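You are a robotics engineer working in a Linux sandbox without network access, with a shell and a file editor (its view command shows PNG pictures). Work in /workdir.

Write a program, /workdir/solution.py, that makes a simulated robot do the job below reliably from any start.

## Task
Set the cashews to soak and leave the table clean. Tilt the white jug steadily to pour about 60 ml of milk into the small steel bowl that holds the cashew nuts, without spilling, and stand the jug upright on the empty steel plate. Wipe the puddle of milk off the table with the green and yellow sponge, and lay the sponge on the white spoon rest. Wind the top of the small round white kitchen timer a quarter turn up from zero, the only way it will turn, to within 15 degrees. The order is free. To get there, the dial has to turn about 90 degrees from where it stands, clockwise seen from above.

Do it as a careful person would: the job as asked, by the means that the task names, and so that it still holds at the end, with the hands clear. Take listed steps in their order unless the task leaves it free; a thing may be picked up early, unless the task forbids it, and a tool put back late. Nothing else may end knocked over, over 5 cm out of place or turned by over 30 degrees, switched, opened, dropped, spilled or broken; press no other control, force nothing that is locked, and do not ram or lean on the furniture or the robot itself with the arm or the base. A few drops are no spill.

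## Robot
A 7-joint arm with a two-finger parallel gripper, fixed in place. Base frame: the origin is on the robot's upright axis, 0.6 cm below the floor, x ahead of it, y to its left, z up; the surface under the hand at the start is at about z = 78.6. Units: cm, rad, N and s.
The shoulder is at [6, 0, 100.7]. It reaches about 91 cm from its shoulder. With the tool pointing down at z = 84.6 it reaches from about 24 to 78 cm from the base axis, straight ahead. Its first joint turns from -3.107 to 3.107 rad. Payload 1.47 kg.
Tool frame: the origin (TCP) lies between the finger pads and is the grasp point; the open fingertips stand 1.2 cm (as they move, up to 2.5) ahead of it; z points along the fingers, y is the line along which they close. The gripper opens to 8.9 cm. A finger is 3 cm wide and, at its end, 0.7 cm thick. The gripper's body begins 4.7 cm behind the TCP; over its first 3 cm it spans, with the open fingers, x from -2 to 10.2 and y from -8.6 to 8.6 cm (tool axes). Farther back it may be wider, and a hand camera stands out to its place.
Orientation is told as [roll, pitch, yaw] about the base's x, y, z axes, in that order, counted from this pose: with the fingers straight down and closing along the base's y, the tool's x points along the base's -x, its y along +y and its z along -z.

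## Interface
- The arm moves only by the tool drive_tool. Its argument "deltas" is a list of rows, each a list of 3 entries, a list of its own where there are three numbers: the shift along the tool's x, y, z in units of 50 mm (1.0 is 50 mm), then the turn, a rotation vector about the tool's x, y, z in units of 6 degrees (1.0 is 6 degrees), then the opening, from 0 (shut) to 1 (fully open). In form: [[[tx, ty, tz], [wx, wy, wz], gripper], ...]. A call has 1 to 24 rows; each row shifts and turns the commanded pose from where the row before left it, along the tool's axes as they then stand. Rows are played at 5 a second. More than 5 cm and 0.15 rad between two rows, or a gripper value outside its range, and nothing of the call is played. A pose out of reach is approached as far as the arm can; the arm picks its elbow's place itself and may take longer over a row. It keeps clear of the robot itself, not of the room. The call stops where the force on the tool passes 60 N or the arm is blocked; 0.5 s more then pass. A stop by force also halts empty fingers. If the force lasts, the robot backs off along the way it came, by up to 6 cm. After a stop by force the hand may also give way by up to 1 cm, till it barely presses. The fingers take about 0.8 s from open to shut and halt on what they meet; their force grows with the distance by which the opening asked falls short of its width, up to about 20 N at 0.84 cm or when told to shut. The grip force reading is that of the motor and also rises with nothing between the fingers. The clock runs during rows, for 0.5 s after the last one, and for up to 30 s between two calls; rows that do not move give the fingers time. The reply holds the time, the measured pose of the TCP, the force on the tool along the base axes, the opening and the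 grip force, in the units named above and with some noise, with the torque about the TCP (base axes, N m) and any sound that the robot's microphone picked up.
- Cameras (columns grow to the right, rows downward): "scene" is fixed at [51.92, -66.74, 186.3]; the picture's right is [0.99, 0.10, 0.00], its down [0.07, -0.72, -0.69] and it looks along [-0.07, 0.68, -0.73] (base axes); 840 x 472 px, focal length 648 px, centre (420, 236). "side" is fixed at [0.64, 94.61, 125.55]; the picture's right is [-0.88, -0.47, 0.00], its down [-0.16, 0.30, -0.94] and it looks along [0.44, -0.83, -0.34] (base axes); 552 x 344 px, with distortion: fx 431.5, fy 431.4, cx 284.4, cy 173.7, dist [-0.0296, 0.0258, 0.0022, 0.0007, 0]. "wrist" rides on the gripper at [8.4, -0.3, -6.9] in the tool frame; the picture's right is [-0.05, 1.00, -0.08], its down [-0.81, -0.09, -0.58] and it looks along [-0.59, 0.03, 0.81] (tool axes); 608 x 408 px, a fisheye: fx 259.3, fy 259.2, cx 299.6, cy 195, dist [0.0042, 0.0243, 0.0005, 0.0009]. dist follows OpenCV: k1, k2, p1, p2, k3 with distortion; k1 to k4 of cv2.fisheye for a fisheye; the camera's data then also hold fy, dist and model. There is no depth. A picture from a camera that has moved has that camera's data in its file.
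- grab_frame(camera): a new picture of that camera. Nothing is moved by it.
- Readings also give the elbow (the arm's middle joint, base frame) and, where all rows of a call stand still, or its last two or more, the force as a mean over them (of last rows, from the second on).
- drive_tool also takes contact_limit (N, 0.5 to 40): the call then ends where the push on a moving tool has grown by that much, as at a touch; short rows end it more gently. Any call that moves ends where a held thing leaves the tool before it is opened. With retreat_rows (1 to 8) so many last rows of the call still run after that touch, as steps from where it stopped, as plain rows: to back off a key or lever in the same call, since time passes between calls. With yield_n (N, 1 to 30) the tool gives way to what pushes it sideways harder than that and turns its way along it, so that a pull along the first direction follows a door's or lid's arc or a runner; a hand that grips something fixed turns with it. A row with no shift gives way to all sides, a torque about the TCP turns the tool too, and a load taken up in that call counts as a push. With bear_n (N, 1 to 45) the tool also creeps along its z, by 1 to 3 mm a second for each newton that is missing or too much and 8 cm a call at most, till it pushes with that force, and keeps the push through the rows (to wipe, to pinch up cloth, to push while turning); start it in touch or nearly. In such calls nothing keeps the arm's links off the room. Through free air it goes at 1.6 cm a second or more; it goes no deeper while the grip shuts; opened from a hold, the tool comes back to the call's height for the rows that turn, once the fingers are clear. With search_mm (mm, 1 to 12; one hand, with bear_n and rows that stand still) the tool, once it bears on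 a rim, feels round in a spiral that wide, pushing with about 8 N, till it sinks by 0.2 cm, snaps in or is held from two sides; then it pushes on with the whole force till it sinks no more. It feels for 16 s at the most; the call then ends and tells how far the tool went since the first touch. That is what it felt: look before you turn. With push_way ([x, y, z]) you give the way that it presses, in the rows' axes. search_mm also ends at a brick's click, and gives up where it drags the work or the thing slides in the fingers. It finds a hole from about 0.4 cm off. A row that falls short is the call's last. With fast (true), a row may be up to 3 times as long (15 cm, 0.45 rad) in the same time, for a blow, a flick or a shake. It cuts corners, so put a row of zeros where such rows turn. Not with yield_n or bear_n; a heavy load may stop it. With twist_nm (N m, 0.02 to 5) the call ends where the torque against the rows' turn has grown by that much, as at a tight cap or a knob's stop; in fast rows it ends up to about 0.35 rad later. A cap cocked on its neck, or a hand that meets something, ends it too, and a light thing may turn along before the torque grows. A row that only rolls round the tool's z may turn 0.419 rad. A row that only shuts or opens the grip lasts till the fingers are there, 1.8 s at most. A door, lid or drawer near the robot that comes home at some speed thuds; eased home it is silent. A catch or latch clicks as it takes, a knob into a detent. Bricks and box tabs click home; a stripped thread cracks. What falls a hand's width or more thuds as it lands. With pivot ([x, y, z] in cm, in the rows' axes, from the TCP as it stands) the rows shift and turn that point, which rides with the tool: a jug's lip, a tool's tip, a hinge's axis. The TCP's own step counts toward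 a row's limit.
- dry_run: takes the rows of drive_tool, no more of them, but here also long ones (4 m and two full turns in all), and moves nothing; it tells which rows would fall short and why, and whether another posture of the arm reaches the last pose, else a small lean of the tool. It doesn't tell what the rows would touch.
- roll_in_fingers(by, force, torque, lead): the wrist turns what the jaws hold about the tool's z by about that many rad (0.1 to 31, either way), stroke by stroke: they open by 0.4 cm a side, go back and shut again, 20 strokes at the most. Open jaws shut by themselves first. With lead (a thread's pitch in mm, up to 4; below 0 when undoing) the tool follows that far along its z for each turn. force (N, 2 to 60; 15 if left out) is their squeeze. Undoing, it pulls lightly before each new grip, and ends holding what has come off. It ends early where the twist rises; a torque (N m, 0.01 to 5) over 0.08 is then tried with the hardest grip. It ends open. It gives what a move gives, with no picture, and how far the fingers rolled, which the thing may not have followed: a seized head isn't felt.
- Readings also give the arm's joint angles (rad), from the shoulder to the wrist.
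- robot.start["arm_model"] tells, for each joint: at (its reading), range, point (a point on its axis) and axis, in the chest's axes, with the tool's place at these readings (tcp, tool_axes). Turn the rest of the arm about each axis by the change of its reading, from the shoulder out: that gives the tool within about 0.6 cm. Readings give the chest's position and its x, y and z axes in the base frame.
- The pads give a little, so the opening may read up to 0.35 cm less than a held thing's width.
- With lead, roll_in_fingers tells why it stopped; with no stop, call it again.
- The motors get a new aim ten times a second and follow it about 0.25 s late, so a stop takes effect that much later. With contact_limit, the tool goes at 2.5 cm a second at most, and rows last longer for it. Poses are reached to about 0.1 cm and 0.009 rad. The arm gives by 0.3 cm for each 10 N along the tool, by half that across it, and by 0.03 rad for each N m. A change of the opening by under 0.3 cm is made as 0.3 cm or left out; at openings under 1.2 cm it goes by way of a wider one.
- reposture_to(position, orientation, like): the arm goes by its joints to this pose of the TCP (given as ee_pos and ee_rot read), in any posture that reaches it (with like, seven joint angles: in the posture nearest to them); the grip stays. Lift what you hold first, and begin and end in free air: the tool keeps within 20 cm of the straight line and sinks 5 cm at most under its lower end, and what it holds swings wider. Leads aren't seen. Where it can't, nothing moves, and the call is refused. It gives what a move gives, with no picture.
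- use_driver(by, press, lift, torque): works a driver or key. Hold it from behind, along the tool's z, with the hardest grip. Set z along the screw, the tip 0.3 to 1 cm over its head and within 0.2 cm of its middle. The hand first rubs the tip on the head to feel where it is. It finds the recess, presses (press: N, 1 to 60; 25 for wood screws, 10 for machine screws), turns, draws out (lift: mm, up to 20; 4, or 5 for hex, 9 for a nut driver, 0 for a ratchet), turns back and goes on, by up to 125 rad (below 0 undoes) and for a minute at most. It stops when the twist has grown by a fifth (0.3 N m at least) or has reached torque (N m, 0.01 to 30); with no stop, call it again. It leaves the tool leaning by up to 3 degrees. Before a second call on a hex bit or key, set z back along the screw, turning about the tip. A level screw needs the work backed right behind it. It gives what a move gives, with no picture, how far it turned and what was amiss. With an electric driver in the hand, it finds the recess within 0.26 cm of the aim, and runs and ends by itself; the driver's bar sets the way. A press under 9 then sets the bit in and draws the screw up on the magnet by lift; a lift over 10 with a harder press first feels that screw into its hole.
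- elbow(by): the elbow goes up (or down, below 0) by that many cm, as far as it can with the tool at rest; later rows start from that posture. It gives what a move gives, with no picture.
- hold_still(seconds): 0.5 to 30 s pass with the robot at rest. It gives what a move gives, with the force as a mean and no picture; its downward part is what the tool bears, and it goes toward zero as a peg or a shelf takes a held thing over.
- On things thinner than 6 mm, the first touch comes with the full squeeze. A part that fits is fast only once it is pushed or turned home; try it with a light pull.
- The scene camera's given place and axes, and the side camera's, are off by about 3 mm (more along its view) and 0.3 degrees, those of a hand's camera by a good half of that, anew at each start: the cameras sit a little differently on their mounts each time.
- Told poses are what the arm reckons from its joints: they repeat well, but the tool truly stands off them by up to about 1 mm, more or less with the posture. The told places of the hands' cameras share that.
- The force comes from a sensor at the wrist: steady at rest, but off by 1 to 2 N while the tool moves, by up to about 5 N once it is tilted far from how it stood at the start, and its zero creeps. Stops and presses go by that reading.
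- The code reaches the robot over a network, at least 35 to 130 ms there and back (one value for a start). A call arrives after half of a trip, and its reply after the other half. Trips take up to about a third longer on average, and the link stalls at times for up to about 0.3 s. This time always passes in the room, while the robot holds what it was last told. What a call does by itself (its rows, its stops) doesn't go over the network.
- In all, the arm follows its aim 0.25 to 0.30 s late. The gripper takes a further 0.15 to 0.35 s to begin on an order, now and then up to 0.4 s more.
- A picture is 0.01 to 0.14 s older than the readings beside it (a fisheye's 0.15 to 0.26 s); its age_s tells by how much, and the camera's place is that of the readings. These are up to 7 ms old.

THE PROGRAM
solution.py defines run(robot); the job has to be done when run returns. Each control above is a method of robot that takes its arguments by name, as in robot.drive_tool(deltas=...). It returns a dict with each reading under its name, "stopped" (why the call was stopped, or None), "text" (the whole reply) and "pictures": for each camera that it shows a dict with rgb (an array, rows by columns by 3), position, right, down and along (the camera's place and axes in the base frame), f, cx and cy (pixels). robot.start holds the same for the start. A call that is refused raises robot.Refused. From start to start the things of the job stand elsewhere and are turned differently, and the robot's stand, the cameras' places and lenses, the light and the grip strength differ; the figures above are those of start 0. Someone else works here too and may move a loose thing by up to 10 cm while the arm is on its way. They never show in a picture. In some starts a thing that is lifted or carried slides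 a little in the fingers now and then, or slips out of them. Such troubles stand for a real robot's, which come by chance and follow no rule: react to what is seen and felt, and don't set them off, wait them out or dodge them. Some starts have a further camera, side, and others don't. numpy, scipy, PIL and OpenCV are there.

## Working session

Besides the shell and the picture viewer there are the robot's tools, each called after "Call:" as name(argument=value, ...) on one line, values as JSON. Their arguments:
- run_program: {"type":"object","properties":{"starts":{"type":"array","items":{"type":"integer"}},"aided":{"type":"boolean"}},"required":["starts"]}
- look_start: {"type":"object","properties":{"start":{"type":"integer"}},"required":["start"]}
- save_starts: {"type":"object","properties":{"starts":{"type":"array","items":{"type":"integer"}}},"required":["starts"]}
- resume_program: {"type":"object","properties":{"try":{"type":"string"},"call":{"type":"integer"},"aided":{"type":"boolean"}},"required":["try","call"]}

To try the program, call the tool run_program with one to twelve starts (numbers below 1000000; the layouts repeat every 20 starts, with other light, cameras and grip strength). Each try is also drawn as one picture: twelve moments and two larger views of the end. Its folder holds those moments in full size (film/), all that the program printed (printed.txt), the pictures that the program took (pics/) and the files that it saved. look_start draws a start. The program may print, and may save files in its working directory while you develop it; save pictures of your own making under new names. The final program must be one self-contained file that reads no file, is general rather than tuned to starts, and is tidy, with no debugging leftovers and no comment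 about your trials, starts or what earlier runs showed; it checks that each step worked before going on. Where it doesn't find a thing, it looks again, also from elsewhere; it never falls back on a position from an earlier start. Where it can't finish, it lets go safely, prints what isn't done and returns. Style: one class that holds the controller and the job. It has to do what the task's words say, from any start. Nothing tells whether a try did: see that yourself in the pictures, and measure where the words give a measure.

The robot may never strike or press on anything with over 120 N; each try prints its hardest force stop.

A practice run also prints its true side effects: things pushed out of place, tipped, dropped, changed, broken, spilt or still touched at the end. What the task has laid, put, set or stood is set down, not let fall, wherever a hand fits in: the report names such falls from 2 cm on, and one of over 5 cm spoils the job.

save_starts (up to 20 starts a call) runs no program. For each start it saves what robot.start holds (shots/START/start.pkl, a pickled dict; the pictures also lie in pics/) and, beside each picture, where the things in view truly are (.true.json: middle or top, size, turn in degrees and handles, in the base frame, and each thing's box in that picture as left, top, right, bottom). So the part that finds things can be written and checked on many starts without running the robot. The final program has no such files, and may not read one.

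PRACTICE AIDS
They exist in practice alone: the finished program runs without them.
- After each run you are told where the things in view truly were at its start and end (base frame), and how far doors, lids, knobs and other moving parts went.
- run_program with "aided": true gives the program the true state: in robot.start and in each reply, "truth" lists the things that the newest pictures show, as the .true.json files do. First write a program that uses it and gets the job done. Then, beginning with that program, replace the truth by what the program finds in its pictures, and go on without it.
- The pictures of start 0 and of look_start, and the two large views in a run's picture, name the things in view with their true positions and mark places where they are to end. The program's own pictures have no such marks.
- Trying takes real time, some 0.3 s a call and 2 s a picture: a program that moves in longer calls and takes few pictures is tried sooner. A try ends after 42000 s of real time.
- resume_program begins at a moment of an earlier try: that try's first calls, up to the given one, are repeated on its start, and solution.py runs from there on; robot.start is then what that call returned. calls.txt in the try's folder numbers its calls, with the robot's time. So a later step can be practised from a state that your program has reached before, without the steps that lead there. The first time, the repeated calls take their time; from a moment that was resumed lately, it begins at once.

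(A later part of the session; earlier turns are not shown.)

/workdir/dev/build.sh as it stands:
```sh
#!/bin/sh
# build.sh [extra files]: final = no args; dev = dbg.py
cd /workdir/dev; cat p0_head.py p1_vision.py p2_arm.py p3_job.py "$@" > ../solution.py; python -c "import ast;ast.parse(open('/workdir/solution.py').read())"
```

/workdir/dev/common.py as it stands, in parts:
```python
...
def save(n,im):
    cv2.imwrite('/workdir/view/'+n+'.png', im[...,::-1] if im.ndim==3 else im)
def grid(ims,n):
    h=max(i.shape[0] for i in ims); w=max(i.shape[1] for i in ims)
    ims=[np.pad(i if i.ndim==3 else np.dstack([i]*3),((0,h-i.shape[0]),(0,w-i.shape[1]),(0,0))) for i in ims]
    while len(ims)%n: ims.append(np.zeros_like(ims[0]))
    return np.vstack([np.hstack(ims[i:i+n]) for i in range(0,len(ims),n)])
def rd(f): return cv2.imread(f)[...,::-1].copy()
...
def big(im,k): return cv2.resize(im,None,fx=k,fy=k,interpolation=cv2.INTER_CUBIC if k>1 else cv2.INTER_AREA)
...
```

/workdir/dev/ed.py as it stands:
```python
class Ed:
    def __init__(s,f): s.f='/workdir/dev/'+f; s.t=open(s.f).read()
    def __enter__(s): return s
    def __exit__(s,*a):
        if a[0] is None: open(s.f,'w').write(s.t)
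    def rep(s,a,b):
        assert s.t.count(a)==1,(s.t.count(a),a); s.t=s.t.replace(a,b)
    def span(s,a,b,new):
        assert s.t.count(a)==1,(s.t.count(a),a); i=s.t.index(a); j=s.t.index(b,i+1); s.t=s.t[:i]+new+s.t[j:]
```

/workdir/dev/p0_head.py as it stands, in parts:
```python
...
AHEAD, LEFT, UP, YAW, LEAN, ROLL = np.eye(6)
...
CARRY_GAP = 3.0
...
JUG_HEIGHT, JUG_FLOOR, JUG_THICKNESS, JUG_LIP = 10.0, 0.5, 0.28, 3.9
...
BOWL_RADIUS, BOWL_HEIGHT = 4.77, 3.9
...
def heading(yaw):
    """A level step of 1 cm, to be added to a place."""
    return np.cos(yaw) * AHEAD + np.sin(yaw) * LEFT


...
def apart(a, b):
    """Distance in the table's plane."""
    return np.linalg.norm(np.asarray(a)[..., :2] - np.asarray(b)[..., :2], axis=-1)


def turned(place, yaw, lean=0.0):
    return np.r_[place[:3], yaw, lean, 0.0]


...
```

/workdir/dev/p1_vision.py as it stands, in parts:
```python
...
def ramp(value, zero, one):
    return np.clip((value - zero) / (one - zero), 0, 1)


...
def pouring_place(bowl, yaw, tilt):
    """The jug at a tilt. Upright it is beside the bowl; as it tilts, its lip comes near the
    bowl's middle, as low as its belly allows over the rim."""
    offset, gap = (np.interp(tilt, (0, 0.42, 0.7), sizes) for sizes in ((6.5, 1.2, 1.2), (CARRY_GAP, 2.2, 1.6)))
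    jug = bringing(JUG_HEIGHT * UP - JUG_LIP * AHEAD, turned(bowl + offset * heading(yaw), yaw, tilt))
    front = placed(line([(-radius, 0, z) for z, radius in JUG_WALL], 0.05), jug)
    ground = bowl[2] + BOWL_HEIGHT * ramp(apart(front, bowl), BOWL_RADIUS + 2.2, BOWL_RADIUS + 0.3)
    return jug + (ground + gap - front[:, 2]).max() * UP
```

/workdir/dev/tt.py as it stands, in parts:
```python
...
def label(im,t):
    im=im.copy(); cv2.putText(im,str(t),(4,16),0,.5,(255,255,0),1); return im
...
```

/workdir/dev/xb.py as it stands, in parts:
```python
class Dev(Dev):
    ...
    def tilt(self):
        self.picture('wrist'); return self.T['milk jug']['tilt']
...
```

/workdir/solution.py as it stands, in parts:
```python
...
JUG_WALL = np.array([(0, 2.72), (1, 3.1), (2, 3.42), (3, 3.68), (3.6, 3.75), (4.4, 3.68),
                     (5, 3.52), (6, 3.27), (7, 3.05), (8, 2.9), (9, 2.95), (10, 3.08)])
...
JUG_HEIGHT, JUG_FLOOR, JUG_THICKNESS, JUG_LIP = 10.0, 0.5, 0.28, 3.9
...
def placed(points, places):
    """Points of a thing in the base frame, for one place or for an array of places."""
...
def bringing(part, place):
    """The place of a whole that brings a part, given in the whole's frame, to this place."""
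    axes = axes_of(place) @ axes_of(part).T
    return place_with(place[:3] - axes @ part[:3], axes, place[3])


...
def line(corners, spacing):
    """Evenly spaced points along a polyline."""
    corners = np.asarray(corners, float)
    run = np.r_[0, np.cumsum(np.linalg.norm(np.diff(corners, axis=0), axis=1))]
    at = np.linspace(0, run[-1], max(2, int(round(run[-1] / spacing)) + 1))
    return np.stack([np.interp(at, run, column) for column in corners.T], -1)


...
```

Call:
resume_program(try="036_start101", call=57, aided=true)

```text
start 101: the program ran to its end; ended at 110 s after 9 calls; force stops 0; side effects: milk jug is still touched; picture: runs/037_start101/film.png
truly, at the start (base frame, cm): milk jug middle [63.4, 5.2, 83.9], turned -74.0 degrees; cashew bowl middle [53.3, 13.0, 81.0], turned -38.0 degrees; steel serving plate middle [70.1, 27.2, 80.1], turned -47.0 degrees; sponge middle [22.4, 28.9, 80.6]; spoon rest middle [54.0, 37.2, 80.3], turned -146.0 degrees; dial middle [36.2, 38.6, 83.7], turned to 0.0 degrees (shut 0.0, open 355.0); cashew middle [52.1, 11.4, 79.7], turned -106.0 degrees; cashew middle [52.5, 13.3, 79.9], turned 166.0 degrees; cashew middle [51.6, 14.3, 79.7], turned 163.0 degrees; cashew middle [53.7, 12.8, 79.7], turned -11.0 degrees; cashew middle [55.1, 11.8, 79.7], turned -20.0 degrees; cashew middle [54.5, 14.6, 79.7], turned 74.0 degrees; kitchen timer middle [36.2, 38.6, 80.7], turned -105.0 degrees
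truly, at the end (base frame, cm): milk jug middle [59.6, 4.0, 88.2], turned -54.0 degrees; cashew bowl middle [53.3, 13.0, 81.0], turned -38.0 degrees; steel serving plate middle [70.1, 27.2, 80.1], turned -47.0 degrees; sponge middle [22.4, 28.9, 80.6]; spoon rest middle [54.0, 37.2, 80.3], turned -146.0 degrees; dial middle [36.2, 38.6, 83.7], turned to 0.0 degrees (shut 0.0, open 355.0); cashew middle [55.1, 11.8, 79.7], turned -20.0 degrees; cashew middle [53.7, 12.8, 79.7], turned -11.0 degrees; cashew middle [52.1, 11.4, 79.7], turned -106.0 degrees; cashew middle [52.5, 13.3, 79.9], turned 166.0 degrees; cashew middle [54.5, 14.6, 79.7], turned 74.0 degrees; cashew middle [51.6, 14.3, 79.7], turned 163.0 degrees; wooden spatula middle [88.6, 22.3, 79.5], turned 47.0 degrees; kitchen timer middle [36.2, 38.6, 80.7], turned -105.0 degrees; spoon middle [80.9, 38.4, 79.8], turned 143.0 degrees; plantain slice middle [45.1, 46.9, 80.3]
truly, parts that move: dial turns from 0 (shut) to 355 (open) degrees: 0 at the start, 0 to 0 on the way, 0 at the end
start 101.7 [57.06, 7.61, 89.35] 7.25 23.2 [0.2, -0.1, -4.1] [0.03, 0.04, -0.01] [58.3, 5.9, 89.4] 31 None None
tilt 102.6 [57.17, 7.58, 89.57] 7.25 23.2 [0.0, -0.2, -4.2] [0.03, 0.01, -0.01] [58.4, 5.9, 89.7] 33 None None
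tilt 103.5 [57.13, 7.5, 89.74] 6.93 23.3 [0.1, 0.0, -4.5] [0.03, 0.04, -0.02] [58.7, 5.4, 88.7] 21 None None
tilt 104.6 [57.2, 7.47, 89.95] 5.96 22.1 [0.0, 0.0, -4.2] [0.04, 0.02, -0.01] [59.3, 4.6, 86.2] 3 None None
tilt 105.5 [57.18, 7.52, 90.16] 6.01 21.8 [0.1, 0.2, -4.3] [0.01, 0.04, -0.03] [59.3, 4.5, 86.5] 1 None None
tilt 106.5 [57.21, 7.43, 90.31] 6.01 22.5 [-0.3, -0.3, -4.1] [0.04, -0.01, 0.01] [59.4, 4.3, 86.8] 1 None None
tilt 107.3 [57.21, 7.5, 90.53] 6.01 22.1 [0.0, 0.0, -4.4] [0.04, 0.02, -0.01] [59.5, 4.3, 87.2] 3 None None
tilt 108.2 [57.19, 7.46, 90.71] 6.01 21.6 [-0.2, 0.0, -4.4] [0.04, 0.01, 0.0] [59.5, 4.2, 87.5] 5 None None
tilt 109.1 [57.21, 7.42, 90.87] 6.01 22.5 [-0.2, 0.1, -4.2] [0.06, 0.02, 0.0] [59.6, 4.0, 87.8] 7 None None
tilt 110.0 [57.18, 7.46, 91.12] 6.01 21.5 [-0.2, -0.2, -4.5] [0.05, 0.01, 0.01] [59.6, 4.0, 88.2] 9 None None
```

```bash
cd /workdir/dev; cp old/v8/solution.py ../solution.py
```

```text
(no output)
```

View /workdir/view/a.png

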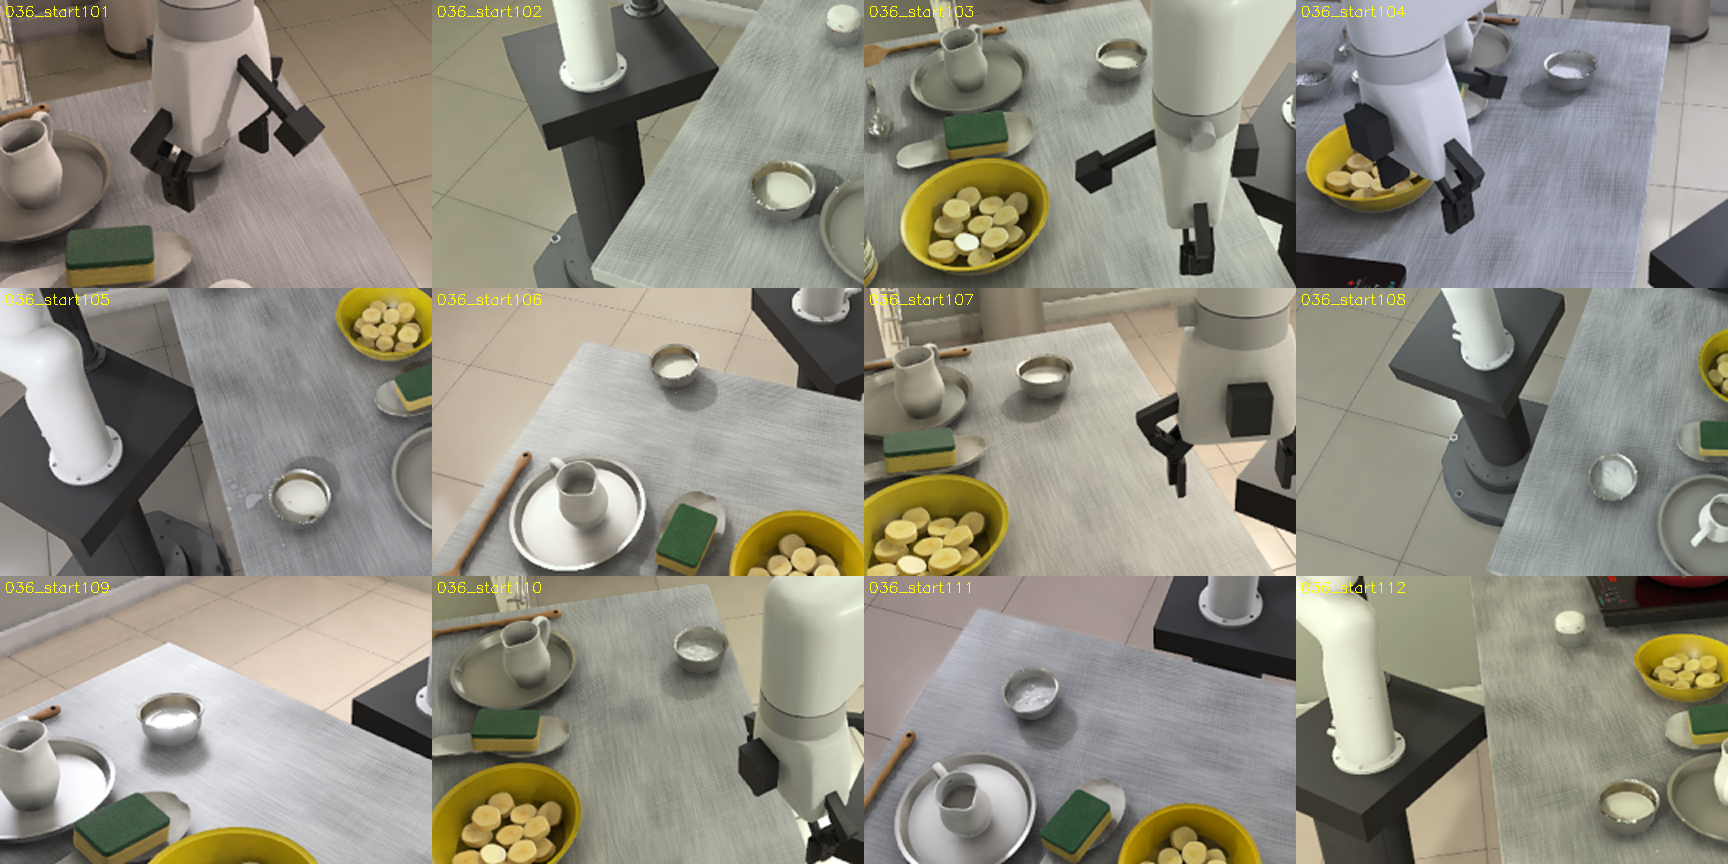

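```bash
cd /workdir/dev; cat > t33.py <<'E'
from tt import *
held=np.array([0,0,-6.05,0,0,0.]); bowl=np.zeros(6)
def table(fn):
    for d in (0,6,12,18,24,30,36,42,48,54,59):
        t=np.radians(d); j=fn(bowl,0.,t); h=bringing(held,j)
        lip=placed([[-JUG_LIP,0,10]],j)[0]; front=placed(line([(-r,0,z) for z,r in JUG_WALL],.05),j)
        gap=np.hypot(front[:,0]-4.6,front[:,2]-3.9).min()
        ax=h[0]+2.8*np.sin(t); foot=max(h[2]-8.8,0); r=np.interp(3.8-foot,*JUG_WALL.T)
        print(d,'lip %.1f %.1f'%(lip[0],lip[2]),'tcp %.1f %.1f'%(h[0],h[2]),'gap %.1f'%gap,'low %.1f'%front[:,2].min(),'hang clear %.1f foot %.1f'%(ax-r-4.85,foot))
if __name__=='__main__': table(pouring_place)
E
python t33.py; python - <<'E'
from tt import *
d='/workdir/runs/036_start105/'
F=sorted(glob.glob(d+'film/*')); print(F[3:8])
ims=[label(big(rd(f)[200:340,220:400],3),f.split('/')[-1]) for f in F[3:9]]
save('a',grid(ims,3))
E
cat x13.py
```

```text
0 lip 6.5 13.0 tcp 10.4 9.1 gap 2.6 low 3.0 hang clear 1.8 foot 0.2
6 lip 5.2 12.6 tcp 9.5 9.1 gap 2.1 low 2.8 hang clear 1.2 foot 0.3
12 lip 3.9 12.4 tcp 8.5 9.3 gap 1.6 low 2.8 hang clear 0.5 foot 0.5
18 lip 2.5 13.1 tcp 7.5 10.6 gap 1.7 low 4.0 hang clear 0.1 foot 1.8
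24 lip 1.2 13.4 tcp 6.4 11.4 gap 1.8 low 4.7 hang clear -0.5 foot 2.6
30 lip 1.2 12.0 tcp 6.6 10.5 gap 1.7 low 3.9 hang clear -0.3 foot 1.7
36 lip 1.2 10.7 tcp 6.7 9.8 gap 1.6 low 3.3 hang clear -0.2 foot 1.0
42 lip 1.2 9.4 tcp 6.7 9.1 gap 1.3 low 2.8 hang clear 0.0 foot 0.3
48 lip 1.2 8.4 tcp 6.7 8.7 gap 1.3 low 2.6 hang clear 0.2 foot 0.0
54 lip 1.2 7.7 tcp 6.7 8.5 gap 1.4 low 2.7 hang clear 0.4 foot 0.0
59 lip 1.2 7.1 tcp 6.6 8.4 gap 1.5 low 3.0 hang clear 0.4 foot 0.0
['/workdir/runs/036_start105/film/03_74s.png', '/workdir/runs/036_start105/film/04_91s.png', '/workdir/runs/036_start105/film/05_105s.png', '/workdir/runs/036_start105/film/06_133s.png', '/workdir/runs/036_start105/film/07_160s.png']

class Dev(Dev):
    def find_puddle(self):
        b=self.above(self.places['bowl'])
        for s in (-7,7):
            self.travel(b+s*heading(b[3]+np.pi/2)); self.look(); SHOTS[-1]['by']=['splash']
        super().find_puddle()
```

View /workdir/view/a.png

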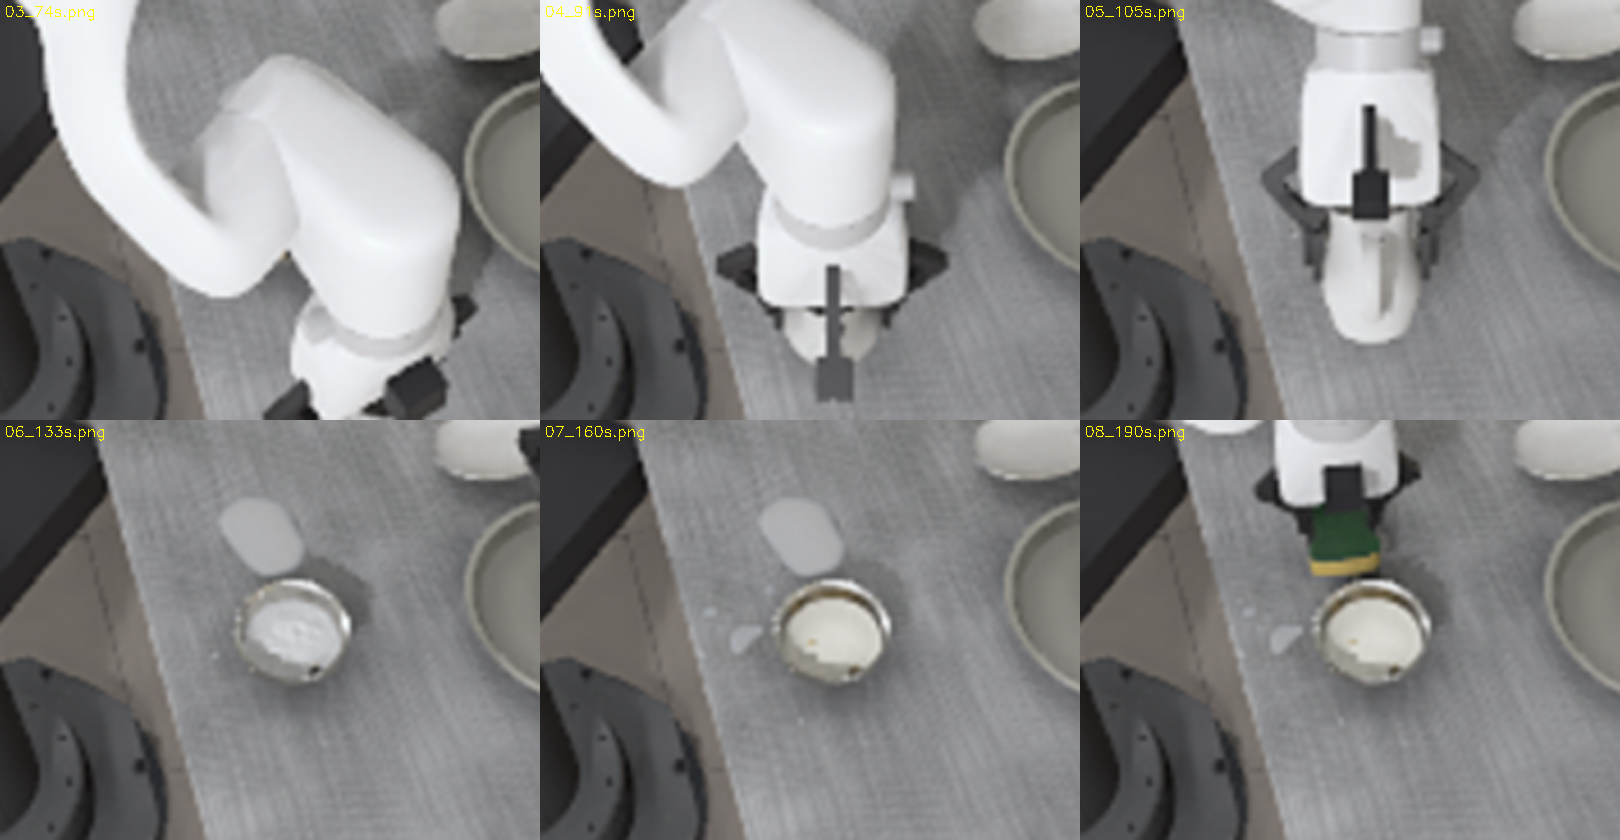

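```bash
cd /workdir/dev; python - <<'E'
from t33 import *
def mk_(ts,offs,gaps):
    def f(bowl,yaw,tilt):
        offset, gap = (np.interp(tilt, ts, sizes) for sizes in (offs,gaps))
        jug = bringing(JUG_HEIGHT * UP - JUG_LIP * AHEAD, turned(bowl + offset * heading(yaw), yaw, tilt))
        front = placed(line([(-radius, 0, z) for z, radius in JUG_WALL], 0.05), jug)
        ground = bowl[2] + BOWL_HEIGHT * ramp(apart(front, bowl), BOWL_RADIUS + 2.2, BOWL_RADIUS + 0.3)
        return jug + (ground + gap - front[:, 2]).max() * UP
    return f
table(mk_((0,.42,.75),(6.5,3.8,2.3),(3,3,2.4)))
print()
def g(bowl,yaw,tilt):
    offset=np.interp(tilt,(0,.75),(6.5,2.3))
    jug = bringing(JUG_HEIGHT * UP - JUG_LIP * AHEAD, turned(bowl + offset * heading(yaw), yaw, tilt))
    front = placed(line([(-radius, 0, z) for z, radius in JUG_WALL], 0.05), jug)
    return jug+max(bowl[2]+2.6-front[:,2].min(),6.0)*UP
table(g)
E
```

```text
0 lip 6.5 13.0 tcp 10.4 9.1 gap 2.6 low 3.0 hang clear 1.8 foot 0.2
6 lip 5.8 12.8 tcp 10.1 9.3 gap 2.7 low 3.0 hang clear 1.8 foot 0.5
12 lip 5.2 12.5 tcp 9.8 9.5 gap 2.8 low 3.0 hang clear 1.8 foot 0.7
18 lip 4.5 12.1 tcp 9.4 9.6 gap 2.8 low 3.0 hang clear 1.7 foot 0.8
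24 lip 3.8 11.7 tcp 9.0 9.6 gap 2.7 low 3.0 hang clear 1.6 foot 0.8
30 lip 3.3 10.9 tcp 8.7 9.4 gap 2.6 low 2.8 hang clear 1.5 foot 0.6
36 lip 2.9 10.0 tcp 8.3 9.1 gap 2.4 low 2.6 hang clear 1.4 foot 0.3
42 lip 2.4 9.1 tcp 7.9 8.7 gap 2.0 low 2.4 hang clear 1.2 foot 0.0
48 lip 2.3 8.2 tcp 7.8 8.5 gap 2.1 low 2.4 hang clear 1.3 foot 0.0
54 lip 2.3 7.3 tcp 7.8 8.2 gap 2.0 low 2.4 hang clear 1.5 foot 0.0
59 lip 2.3 6.9 tcp 7.7 8.2 gap 2.1 low 2.8 hang clear 1.5 foot 0.0

0 lip 6.5 12.6 tcp 10.4 8.6 gap 2.5 low 2.6 hang clear 1.8 foot 0.0
6 lip 5.9 12.4 tcp 10.2 8.9 gap 2.7 low 2.6 hang clear 1.9 foot 0.1
12 lip 5.3 12.1 tcp 10.0 9.1 gap 2.8 low 2.6 hang clear 2.0 foot 0.3
18 lip 4.7 11.7 tcp 9.7 9.2 gap 2.8 low 2.6 hang clear 2.0 foot 0.4
24 lip 4.2 11.3 tcp 9.3 9.2 gap 2.8 low 2.6 hang clear 1.9 foot 0.4
30 lip 3.6 10.7 tcp 8.9 9.2 gap 2.6 low 2.6 hang clear 1.7 foot 0.4
36 lip 3.0 10.0 tcp 8.5 9.1 gap 2.5 low 2.6 hang clear 1.5 foot 0.3
42 lip 2.4 9.2 tcp 7.9 8.9 gap 2.2 low 2.6 hang clear 1.2 foot 0.1
48 lip 2.3 8.4 tcp 7.8 8.7 gap 2.2 low 2.6 hang clear 1.3 foot 0.0
54 lip 2.3 7.5 tcp 7.8 8.4 gap 2.1 low 2.6 hang clear 1.5 foot 0.0
59 lip 2.3 6.7 tcp 7.7 8.0 gap 2.0 low 2.6 hang clear 1.5 foot 0.0
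```

```bash
cd /workdir/dev; python - <<'E'
from ed import Ed
with Ed('p1_vision.py') as e:
    e.span('''    """The jug at a tilt. Upright it is beside''','''    jug = bringing(JUG_HEIGHT * UP''','''    """The jug at a tilt. Upright it is beside the bowl; as it tilts, its lip comes in low over the rim.
    Its body stays so far out that it clears the bowl even if it swings upright in the fingers."""
    offset, gap = (np.interp(tilt, (0, 0.75), sizes) for sizes in ((6.5, 2.3), (CARRY_GAP, 2.5)))
''')
E
python t33.py; ./build.sh dbg.py x13.py
```

```text
0 lip 6.5 13.0 tcp 10.4 9.1 gap 2.6 low 3.0 hang clear 1.8 foot 0.2
6 lip 5.9 12.8 tcp 10.2 9.2 gap 2.8 low 2.9 hang clear 1.9 foot 0.4
12 lip 5.3 12.4 tcp 10.0 9.3 gap 2.9 low 2.9 hang clear 2.0 foot 0.5
18 lip 4.7 11.9 tcp 9.7 9.4 gap 2.9 low 2.8 hang clear 2.0 foot 0.6
24 lip 4.2 11.4 tcp 9.3 9.4 gap 2.8 low 2.7 hang clear 1.9 foot 0.6
30 lip 3.6 10.7 tcp 8.9 9.3 gap 2.7 low 2.7 hang clear 1.7 foot 0.5
36 lip 3.0 10.0 tcp 8.5 9.1 gap 2.5 low 2.6 hang clear 1.5 foot 0.3
42 lip 2.4 9.2 tcp 7.9 8.8 gap 2.1 low 2.5 hang clear 1.2 foot 0.0
48 lip 2.3 8.3 tcp 7.8 8.6 gap 2.1 low 2.5 hang clear 1.3 foot 0.0
54 lip 2.3 7.4 tcp 7.8 8.3 gap 2.1 low 2.5 hang clear 1.5 foot 0.0
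59 lip 2.3 7.0 tcp 7.7 8.3 gap 2.2 low 2.9 hang clear 1.5 foot 0.0
```

Call:
run_program(starts=[101,85,94,113,114,115,116,117], aided=false)

```text
start 101: the program ran to its end; ended at 288 s after 192 calls; force stops 0; side effects: none; picture: runs/038_start101/film.png
truly, at the start (base frame, cm): milk jug middle [63.4, 5.2, 83.9], turned -74.0 degrees; cashew bowl middle [53.3, 13.0, 81.0], turned -38.0 degrees; steel serving plate middle [70.1, 27.2, 80.1], turned -47.0 degrees; sponge middle [22.4, 28.9, 80.6]; spoon rest middle [54.0, 37.2, 80.3], turned -146.0 degrees; dial middle [36.2, 38.6, 83.7], turned to 0.0 degrees (shut 0.0, open 355.0); cashew middle [52.1, 11.4, 79.7], turned -106.0 degrees; cashew middle [52.5, 13.3, 79.9], turned 166.0 degrees; cashew middle [51.6, 14.3, 79.7], turned 163.0 degrees; cashew middle [53.7, 12.8, 79.7], turned -11.0 degrees; cashew middle [55.1, 11.8, 79.7], turned -20.0 degrees; cashew middle [54.5, 14.6, 79.7], turned 74.0 degrees; kitchen timer middle [36.2, 38.6, 80.7], turned -105.0 degrees
truly, at the end (base frame, cm): milk jug middle [69.4, 26.0, 84.3], turned -74.0 degrees; cashew bowl middle [53.3, 13.0, 81.0], turned -38.0 degrees; steel serving plate middle [70.1, 27.2, 80.1], turned -47.0 degrees; sponge middle [52.8, 35.5, 82.1]; spoon rest middle [54.3, 36.9, 80.4], turned -146.0 degrees; dial middle [36.4, 38.7, 83.7], turned to 89.8 degrees (shut 0.0, open 355.0); kitchen timer middle [36.4, 38.7, 80.7], turned -108.0 degrees; plantain slice middle [45.1, 46.9, 80.3]; plantain slice middle [45.1, 49.9, 80.7]; plantain slice middle [43.0, 52.0, 79.9]; plantain slice middle [44.0, 54.0, 81.0]; plantain slice middle [48.7, 48.5, 79.9]; yellow bowl middle [47.6, 52.4, 81.5],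 turned -49.0 degrees; plantain slice middle [47.7, 52.2, 79.9]; plantain slice middle [52.3, 48.6, 80.2]; plantain slice middle [52.2, 51.7, 80.9]
truly, parts that move: dial turns from 0 (shut) to 355 (open) degrees: 0 at the start, 0 to 91 on the way, 89.8 at the end; power key slides from 0 (shut) to 1 (open) mm: -0 at the start, -0 to -0 on the way, -0 at the end; menu key slides from 0 (shut) to 1 (open) mm: -0 at the start, -0 to -0 on the way, -0 at the end; up key slides from 0 (shut) to 1 (open) mm: -0 at the start, -0 to -0 on the way, -0 at the end; down key slides from 0 (shut) to 1 (open) mm: -0 at the start, -0 to -0 on the way, -0 at the end
poured 68 ml
wound the timer to 92 degrees
all done

start 85: the program ran to its end; ended at 394 s after 275 calls; force stops 0; side effects: none; picture: runs/038_start85/film.png
truly, at the start (base frame, cm): milk jug middle [57.0, -3.9, 82.8], turned 151.0 degrees; cashew bowl middle [45.0, 7.7, 79.9], turned -62.0 degrees; steel serving plate middle [64.8, 24.1, 79.0], turned -40.0 degrees; sponge middle [14.1, 32.3, 79.5]; spoon rest middle [54.5, 39.4, 79.3], turned -134.0 degrees; dial middle [1.3, 43.7, 82.6], turned to 0.0 degrees (shut 0.0, open 355.0); cashew middle [43.2, 6.7, 78.6], turned -130.0 degrees; cashew middle [44.3, 8.2, 78.8], turned 142.0 degrees; cashew middle [45.3, 7.3, 78.6], turned -35.0 degrees; cashew middle [46.1, 5.8, 78.6], turned -44.0 degrees; cashew middle [43.9, 9.5, 78.6], turned 139.0 degrees; cashew middle [46.7, 8.7, 78.6], turned 50.0 degrees
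truly, at the end (base frame, cm): milk jug middle [64.8, 23.3, 83.2], turned -75.0 degrees; cashew bowl middle [45.0, 7.7, 79.9], turned -62.0 degrees; steel serving plate middle [64.8, 24.1, 79.0], turned -40.0 degrees; sponge middle [52.8, 38.1, 81.0]; spoon rest middle [54.5, 39.5, 79.3], turned -134.0 degrees; dial middle [1.3, 44.7, 82.6], turned to 87.4 degrees (shut 0.0, open 355.0); kitchen timer middle [1.3, 44.7, 79.6], turned 117.0 degrees; power key middle [15.7, 59.9, 83.8], slid to -0.0 (shut 0.0, open 0.1); menu key middle [13.7, 61.6, 83.8], slid to -0.0 (shut 0.0, open 0.1); up key middle [12.0, 63.2, 83.8], slid to -0.0 (shut 0.0, open 0.1); down key middle [3.5, 70.9, 83.8], slid to -0.0 (shut 0.0, open 0.1); timer key middle [1.8, 72.4, 83.8], slid to -0.0 (shut 0.0, open 0.1); lock key middle [0.0, 74.1, 83.8], slid to -0.0 (shut 0.0, open 0.1); plantain slice middle [35.9, 48.7, 78.8]; plantain slice middle [36.7, 50.8, 79.9]; plantain slice middle [36.6, 53.9, 79.0]
truly, parts that move: dial turns from 0 (shut) to 355 (open) degrees: 0 at the start, 0 to 88.7 on the way, 87.4 at the end; power key slides from 0 (shut) to 1 (open) mm: -0 at the start, -0 to -0 on the way, -0 at the end; menu key slides from 0 (shut) to 1 (open) mm: -0 at the start, -0 to -0 on the way, -0 at the end; up key slides from 0 (shut) to 1 (open) mm: -0 at the start, -0 to -0 on the way, -0 at the end; lock key slides from 0 (shut) to 1 (open) mm: -0 at the start, -0 to -0 on the way, -0 at the end; down key slides from 0 (shut) to 1 (open) mm: -0 at the start, -0 to -0 on the way, -0 at the end; timer key slides from 0 (shut) to 1 (open) mm: -0 at the start, -0 to -0 on the way, -0 at the end
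soak_cashews: the jug has slid in the fingers
soak_cashews: the jug has slid in the fingers
soak_cashews: the jug has slipped out
poured 63 ml
wound the timer to 88 degrees
all done

start 94: the program ran to its end; ended at 269 s after 183 calls; force stops 0; side effects: none; picture: runs/038_start94/film.png
truly, at the start (base frame, cm): milk jug middle [57.5, -10.4, 82.7], turned 138.0 degrees; cashew bowl middle [54.1, 3.4, 79.8], turned 140.0 degrees; steel serving plate middle [68.5, 15.7, 78.9], turned -41.0 degrees; sponge middle [28.4, 23.1, 79.3]; spoon rest middle [59.8, 29.8, 79.1], turned -152.0 degrees; dial middle [8.4, 38.4, 82.5], turned to 0.0 degrees (shut 0.0, open 355.0); cashew middle [52.8, 1.9, 78.5], turned -108.0 degrees; cashew middle [55.7, 2.1, 78.5], turned -19.0 degrees; cashew middle [54.9, 3.2, 78.6], turned -16.0 degrees; cashew middle [53.6, 3.7, 78.5], turned 167.0 degrees; cashew middle [52.3, 4.8, 78.5], turned 158.0 degrees; cashew middle [55.3, 5.0, 78.5], turned 72.0 degrees
truly, at the end (base frame, cm): milk jug middle [68.5, 15.0, 83.1], turned -83.0 degrees; cashew bowl middle [54.1, 3.4, 79.8], turned 140.0 degrees; steel serving plate middle [68.5, 15.7, 78.9], turned -41.0 degrees; sponge middle [57.9, 29.1, 80.9]; spoon rest middle [59.8, 29.8, 79.1], turned -152.0 degrees; dial middle [8.7, 39.2, 82.5], turned to 85.8 degrees (shut 0.0, open 355.0); kitchen timer middle [8.7, 39.2, 79.4], turned -38.0 degrees; power key middle [25.1, 58.3, 83.6], slid to -0.0 (shut 0.0, open 0.1); menu key middle [23.4, 60.3, 83.6], slid to -0.0 (shut 0.0, open 0.1); up key middle [21.9, 62.2, 83.6], slid to -0.0 (shut 0.0, open 0.1); plantain slice middle [43.5, 44.3, 78.6]; plantain slice middle [44.5, 46.3, 79.8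]; plantain slice middle [45.5, 42.2, 79.5]; plantain slice middle [45.4, 39.1, 79.1]; plantain slice middle [44.9, 49.3, 78.9]
truly, parts that move: dial turns from 0 (shut) to 355 (open) degrees: 0 at the start, 0 to 87 on the way, 85.8 at the end; power key slides from 0 (shut) to 1 (open) mm: -0 at the start, -0 to -0 on the way, -0 at the end; menu key slides from 0 (shut) to 1 (open) mm: -0 at the start, -0 to -0 on the way, -0 at the end; up key slides from 0 (shut) to 1 (open) mm: -0 at the start, -0 to -0 on the way, -0 at the end; down key slides from 0 (shut) to 1 (open) mm: -0 at the start, -0 to -0 on the way, -0 at the end; timer key slides from 0 (shut) to 1 (open) mm: -0 at the start, -0 to -0 on the way, -0 at the end; lock key slides from 0 (shut) to 1 (open) mm: -0 at the start, -0 to -0 on the way, -0 at the end
poured 63 ml
wound the timer to 86 degrees
all done

start 113: the program ran to its end; ended at 304 s after 206 calls; force stops 0; side effects: none; picture: runs/038_start113/film.png
truly, at the start (base frame, cm): milk jug middle [47.9, -1.8, 83.2], turned 146.0 degrees; cashew bowl middle [59.3, 5.5, 80.3], turned -97.0 degrees; steel serving plate middle [68.2, 22.4, 79.4], turned -55.0 degrees; sponge middle [38.5, 36.0, 79.9]; spoon rest middle [60.3, 37.5, 79.7], turned -151.0 degrees; dial middle [26.9, 44.3, 83.0], turned to 0.0 degrees (shut 0.0, open 355.0); kitchen timer middle [26.9, 44.3, 80.0], turned 59.0 degrees; power key middle [23.4, 61.4, 84.2], slid to -0.0 (shut 0.0, open 0.1); menu key middle [21.7, 63.3, 84.2], slid to -0.0 (shut 0.0, open 0.1); up key middle [20.0, 65.1, 84.2], slid to -0.0 (shut 0.0, open 0.1); plantain slice middle [44.9, 43.6, 79.6]; plantain slice middle [42.7, 48.6, 79.2]; plantain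 slice middle [44.8, 46.6, 80.0]; plantain slice middle [43.6, 50.7, 80.3]; plantain slice middle [43.8, 53.7, 79.4]; yellow bowl middle [47.3, 49.2, 80.8], turned -47.0 degrees
truly, at the end (base frame, cm): milk jug middle [68.4, 21.5, 83.6], turned -76.0 degrees; cashew bowl middle [59.3, 5.5, 80.3], turned -97.0 degrees; steel serving plate middle [68.2, 22.4, 79.4], turned -55.0 degrees; sponge middle [58.4, 36.8, 81.4]; spoon rest middle [60.3, 37.5, 79.7], turned -151.0 degrees; dial middle [27.2, 44.6, 83.0], turned to 86.6 degrees (shut 0.0, open 355.0); kitchen timer middle [27.2, 44.6, 80.0], turned 54.0 degrees; power key middle [23.4, 61.4, 84.2], slid to -0.0 (shut 0.0, open 0.1); menu key middle [21.7, 63.3, 84.2], slid to -0.0 (shut 0.0, open 0.1); up key middle [20.0, 65.1, 84.2], slid to -0.0 (shut 0.0, open 0.1); plantain slice middle [42.7, 48.6, 79.2]; plantain slice middle [43.6, 50.7, 80.3]; plantain slice middle [44.8, 46.6, 80.0]; plantain slice middle [44.9, 43.6, 79.6]; plantain slice middle [43.8, 53.7, 79.4]; yellow bowl middle [47.3, 49.2, 80.8], turned -47.0 degrees
truly, parts that move: dial turns from 0 (shut) to 355 (open) degrees: 0 at the start, 0 to 87.7 on the way, 86.6 at the end; power key slides from 0 (shut) to 1 (open) mm: -0 at the start, -0 to -0 on the way, -0 at the end; menu key slides from 0 (shut) to 1 (open) mm: -0 at the start, -0 to -0 on the way, -0 at the end; up key slides from 0 (shut) to 1 (open) mm: -0 at the start, -0 to -0 on the way, -0 at the end; down key slides from 0 (shut) to 1 (open) mm: -0 at the start, -0 to -0 on the way, -0 at the end; timer key slides from 0 (shut) to 1 (open) mm: -0 at the start, -0 to -0 on the way, -0 at the end
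poured 50 ml
wound the timer to 86 degrees
all done

start 114: the program ran to its end; ended at 288 s after 191 calls; force stops 0; side effects: none; picture: runs/038_start114/film.png
truly, at the start (base frame, cm): milk jug middle [57.5, -10.4, 82.7], turned 138.0 degrees; cashew bowl middle [54.1, 3.4, 79.8], turned 140.0 degrees; steel serving plate middle [68.5, 15.7, 78.9], turned -41.0 degrees; sponge middle [28.4, 23.1, 79.3]; spoon rest middle [59.8, 29.8, 79.1], turned -152.0 degrees; dial middle [8.4, 38.4, 82.5], turned to 0.0 degrees (shut 0.0, open 355.0); plantain slice middle [44.5, 46.3, 79.8]; plantain slice middle [45.5, 42.2, 79.5]; plantain slice middle [45.4, 39.1, 79.1]; plantain slice middle [43.5, 44.3, 78.6]; yellow bowl middle [48.1, 44.6, 80.3], turned -51.0 degrees; power key middle [25.1, 58.3, 83.6], slid to -0.0 (shut 0.0, open 0.1); plantain slice middle [44.9, 49.3, 78.9]; plantain slice middle [48.1, 44.4, 78.7]; plantain slice middle [49.0, 40.7, 78.7]; plantain slice middle [48.1, 48.1, 79.3]
truly, at the end (base frame, cm): milk jug middle [68.6, 15.1, 83.1], turned -83.0 degrees; cashew bowl middle [54.0, 3.4, 79.8], turned 140.0 degrees; steel serving plate middle [68.5, 15.7, 78.9], turned -41.0 degrees; sponge middle [58.1, 29.2, 80.9]; spoon rest middle [59.7, 29.8, 79.1], turned -152.0 degrees; dial middle [8.5, 40.0, 82.5], turned to 93.8 degrees (shut 0.0, open 355.0); kitchen timer middle [8.5, 40.0, 79.4], turned -45.0 degrees; power key middle [25.1, 58.3, 83.6], slid to -0.0 (shut 0.0, open 0.1); menu key middle [23.4, 60.3, 83.6], slid to -0.0 (shut 0.0, open 0.1); up key middle [21.9, 62.2, 83.6], slid to -0.0 (shut 0.0, open 0.1); plantain slice middle [43.5, 44.3, 78.6]; plantain slice middle [44.5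, 46.3, 79.8]; plantain slice middle [45.5, 42.2, 79.5]; plantain slice middle [45.4, 39.1, 79.1]; plantain slice middle [44.9, 49.3, 78.9]
truly, parts that move: dial turns from 0 (shut) to 355 (open) degrees: 0 at the start, 0 to 95 on the way, 93.8 at the end; power key slides from 0 (shut) to 1 (open) mm: -0 at the start, -0 to -0 on the way, -0 at the end; menu key slides from 0 (shut) to 1 (open) mm: -0 at the start, -0 to -0 on the way, -0 at the end; up key slides from 0 (shut) to 1 (open) mm: -0 at the start, -0 to -0 on the way, -0 at the end; down key slides from 0 (shut) to 1 (open) mm: -0 at the start, -0 to -0 on the way, -0 at the end; timer key slides from 0 (shut) to 1 (open) mm: -0 at the start, -0 to -0 on the way, -0 at the end; lock key slides from 0 (shut) to 1 (open) mm: -0 at the start, -0 to -0 on the way, -0 at the end
poured 64 ml
wound the timer to 94 degrees
all done

start 115: the program ran to its end; ended at 275 s after 190 calls; force stops 0; side effects: none; picture: runs/038_start115/film.png
truly, at the start (base frame, cm): milk jug middle [50.5, -1.2, 83.4], turned 13.0 degrees; cashew bowl middle [56.0, 11.5, 80.5], turned -153.0 degrees; steel serving plate middle [74.1, 21.1, 79.6], turned -38.0 degrees; sponge middle [30.7, 25.8, 80.0]; spoon rest middle [62.7, 36.0, 79.8], turned -140.0 degrees; dial middle [19.4, 54.7, 83.2], turned to 0.0 degrees (shut 0.0, open 355.0); cashew middle [54.1, 10.3, 79.2], turned -135.0 degrees; cashew middle [56.9, 9.7, 79.2], turned -41.0 degrees; cashew middle [55.5, 11.2, 79.2], turned -126.0 degrees; cashew middle [56.5, 12.1, 79.3], turned 51.0 degrees; cashew middle [55.0, 13.3, 79.2], turned 139.0 degrees; cashew middle [57.8, 12.5, 79.2], turned 48.0 degrees
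truly, at the end (base frame, cm): milk jug middle [71.8, 19.6, 83.8], turned -80.0 degrees; cashew bowl middle [56.0, 11.5, 80.5], turned -153.0 degrees; steel serving plate middle [74.1, 21.1, 79.6], turned -38.0 degrees; sponge middle [61.0, 34.9, 81.6]; spoon rest middle [62.7, 36.0, 79.8], turned -140.0 degrees; dial middle [19.4, 54.9, 83.2], turned to 91.8 degrees (shut 0.0, open 355.0); power key middle [27.8, 62.1, 84.3], slid to -0.0 (shut 0.0, open 0.1); menu key middle [26.2, 64.1, 84.3], slid to -0.0 (shut 0.0, open 0.1); up key middle [24.6, 65.9, 84.3], slid to -0.0 (shut 0.0, open 0.1); kitchen timer middle [19.4, 54.9, 80.1], turned 27.0 degrees; down key middle [17.4, 74.7, 84.3], slid to -0.0 (shut 0.0, open 0.1); timer key middle [15.9, 76.5, 84.3], slid to -0.0 (shut 0.0, open 0.1); lock key middle [14.3, 78.4, 84.3], slid to -0.0 (shut 0.0, open 0.1); induction cooker middle [32.7, 80.6, 81.4], turned -50.0 degrees; plantain slice middle [47.4, 50.2, 80.5]; plantain slice middle [46.3, 48.2, 79.3]
truly, parts that move: dial turns from 0 (shut) to 355 (open) degrees: 0 at the start, 0 to 93.3 on the way, 91.8 at the end; power key slides from 0 (shut) to 1 (open) mm: -0 at the start, -0 to -0 on the way, -0 at the end; menu key slides from 0 (shut) to 1 (open) mm: -0 at the start, -0 to -0 on the way, -0 at the end; up key slides from 0 (shut) to 1 (open) mm: -0 at the start, -0 to -0 on the way, -0 at the end; down key slides from 0 (shut) to 1 (open) mm: -0 at the start, -0 to -0 on the way, -0 at the end; timer key slides from 0 (shut) to 1 (open) mm: -0 at the start, -0 to -0 on the way, -0 at the end; lock key slides from 0 (shut) to 1 (open) mm: -0 at the start, -0 to -0 on the way, -0 at the end
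poured 63 ml
wound the timer to 91 degrees
all done

start 116: the program ran to its end; ended at 274 s after 189 calls; force stops 0; side effects: none; picture: runs/038_start116/film.png
truly, at the start (base frame, cm): milk jug middle [53.2, -2.6, 83.8], turned -94.0 degrees; cashew bowl middle [51.1, 17.8, 80.8], turned 145.0 degrees; steel serving plate middle [67.7, 28.2, 80.0], turned -51.0 degrees; sponge middle [23.2, 41.2, 80.4]; spoon rest middle [57.1, 41.1, 80.2], turned -136.0 degrees; dial middle [5.3, 45.3, 83.5], turned to 0.0 degrees (shut 0.0, open 355.0); cashew middle [50.0, 16.2, 79.6], turned -103.0 degrees; cashew middle [52.9, 16.7, 79.6], turned -14.0 degrees; cashew middle [50.7, 18.1, 79.6], turned 172.0 degrees; cashew middle [52.0, 17.6, 79.7], turned -11.0 degrees; cashew middle [49.3, 19.0, 79.6], turned 163.0 degrees; cashew middle [52.3, 19.5, 79.6], turned 77.0 degrees
truly, at the end (base frame, cm): milk jug middle [68.0, 27.6, 84.2], turned -73.0 degrees; cashew bowl middle [51.1, 17.8, 80.8], turned 145.0 degrees; steel serving plate middle [67.7, 28.2, 80.0], turned -51.0 degrees; sponge middle [56.2, 39.3, 81.9]; spoon rest middle [57.4, 40.8, 80.2], turned -136.0 degrees; dial middle [5.2, 45.4, 83.5], turned to 92.9 degrees (shut 0.0, open 355.0); kitchen timer middle [5.2, 45.4, 80.5], turned 33.0 degrees; power key middle [18.8, 64.1, 84.7], slid to -0.0 (shut 0.0, open 0.1); menu key middle [16.9, 65.8, 84.7], slid to -0.0 (shut 0.0, open 0.1); up key middle [15.1, 67.5, 84.7], slid to -0.0 (shut 0.0, open 0.1); plantain slice middle [39.0, 52.8, 79.7]; plantain slice middle [39.8, 54.9, 80.8]; plantain slice middle [41.3, 50.9, 80.5]; plantain slice middle [41.6, 47.9, 80.1]; plantain slice middle [39.7, 57.9,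 79.9]; yellow bowl middle [43.5, 53.7, 81.3], turned -43.0 degrees
truly, parts that move: dial turns from 0 (shut) to 355 (open) degrees: 0 at the start, 0 to 93.9 on the way, 92.9 at the end; power key slides from 0 (shut) to 1 (open) mm: -0 at the start, -0 to -0 on the way, -0 at the end; menu key slides from 0 (shut) to 1 (open) mm: -0 at the start, -0 to -0 on the way, -0 at the end; up key slides from 0 (shut) to 1 (open) mm: -0 at the start, -0 to -0 on the way, -0 at the end; down key slides from 0 (shut) to 1 (open) mm: -0 at the start, -0 to -0 on the way, -0 at the end; timer key slides from 0 (shut) to 1 (open) mm: -0 at the start, -0 to -0 on the way, -0 at the end; lock key slides from 0 (shut) to 1 (open) mm: -0 at the start, -0 to -0 on the way, -0 at the end
poured 64 ml
wound the timer to 93 degrees
all done

start 117: the program ran to its end; ended at 249 s after 178 calls; force stops 0; side effects: none; picture: runs/038_start117/film.png
truly, at the start (base frame, cm): milk jug middle [61.9, -9.2, 83.6], turned 58.0 degrees; cashew bowl middle [51.9, -0.1, 80.6], turned -115.0 degrees; steel serving plate middle [75.5, 13.3, 79.8], turned -62.0 degrees; sponge middle [39.1, 25.0, 80.2]; spoon rest middle [64.7, 28.9, 80.0], turned -141.0 degrees; dial middle [12.1, 34.2, 83.3], turned to 0.0 degrees (shut 0.0, open 355.0); plantain slice middle [50.5, 36.1, 79.9]; cashew middle [50.0, 0.8, 79.4], turned 176.0 degrees; cashew middle [52.7, 1.9, 79.4], turned 85.0 degrees; cashew middle [51.9, 0.8, 79.5], turned 89.0 degrees; plantain slice middle [50.6, 39.1, 80.3]; cashew middle [51.7, -0.6, 79.4], turned -88.0 degrees; cashew middle [51.1, -2.1, 79.4], turned -98.0 degrees; plantain slice middle [54.1, 37.6, 79.5]; cashew middle [53.7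, -0.9, 79.4], turned -3.0 degrees; plantain slice middle [48.6, 41.3, 79.5]
truly, at the end (base frame, cm): milk jug middle [73.7, 12.2, 84.0], turned -87.0 degrees; cashew bowl middle [51.9, -0.1, 80.6], turned -115.0 degrees; steel serving plate middle [75.5, 13.3, 79.8], turned -62.0 degrees; sponge middle [63.1, 28.0, 81.7]; spoon rest middle [64.7, 28.9, 80.0], turned -141.0 degrees; dial middle [12.0, 34.3, 83.3], turned to 89.0 degrees (shut 0.0, open 355.0); kitchen timer middle [12.0, 34.3, 80.3], turned -73.0 degrees; down key middle [20.1, 68.3, 84.5], slid to -0.0 (shut 0.0, open 0.1); timer key middle [18.7, 70.1, 84.5], slid to -0.0 (shut 0.0, open 0.1); lock key middle [17.1, 72.1, 84.5], slid to -0.0 (shut 0.0, open 0.1); plantain slice middle [48.6, 41.3, 79.5]; plantain slice middle [49.7, 43.3, 80.6]; plantain slice middle [50.5, 36.1, 79.9]; plantain slice middle [50.6, 39.1, 80.3]
truly, parts that move: dial turns from 0 (shut) to 355 (open) degrees: 0 at the start, 0 to 90.1 on the way, 89 at the end; power key slides from 0 (shut) to 1 (open) mm: -0 at the start, -0 to -0 on the way, -0 at the end; menu key slides from 0 (shut) to 1 (open) mm: -0 at the start, -0 to -0 on the way, -0 at the end; up key slides from 0 (shut) to 1 (open) mm: -0 at the start, -0 to -0 on the way, -0 at the end; down key slides from 0 (shut) to 1 (open) mm: -0 at the start, -0 to -0 on the way, -0 at the end; timer key slides from 0 (shut) to 1 (open) mm: -0 at the start, -0 to -0 on the way, -0 at the end; lock key slides from 0 (shut) to 1 (open) mm: -0 at the start, -0 to -0 on the way, -0 at the end
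poured 66 ml
wound the timer to 90 degrees
all done
```

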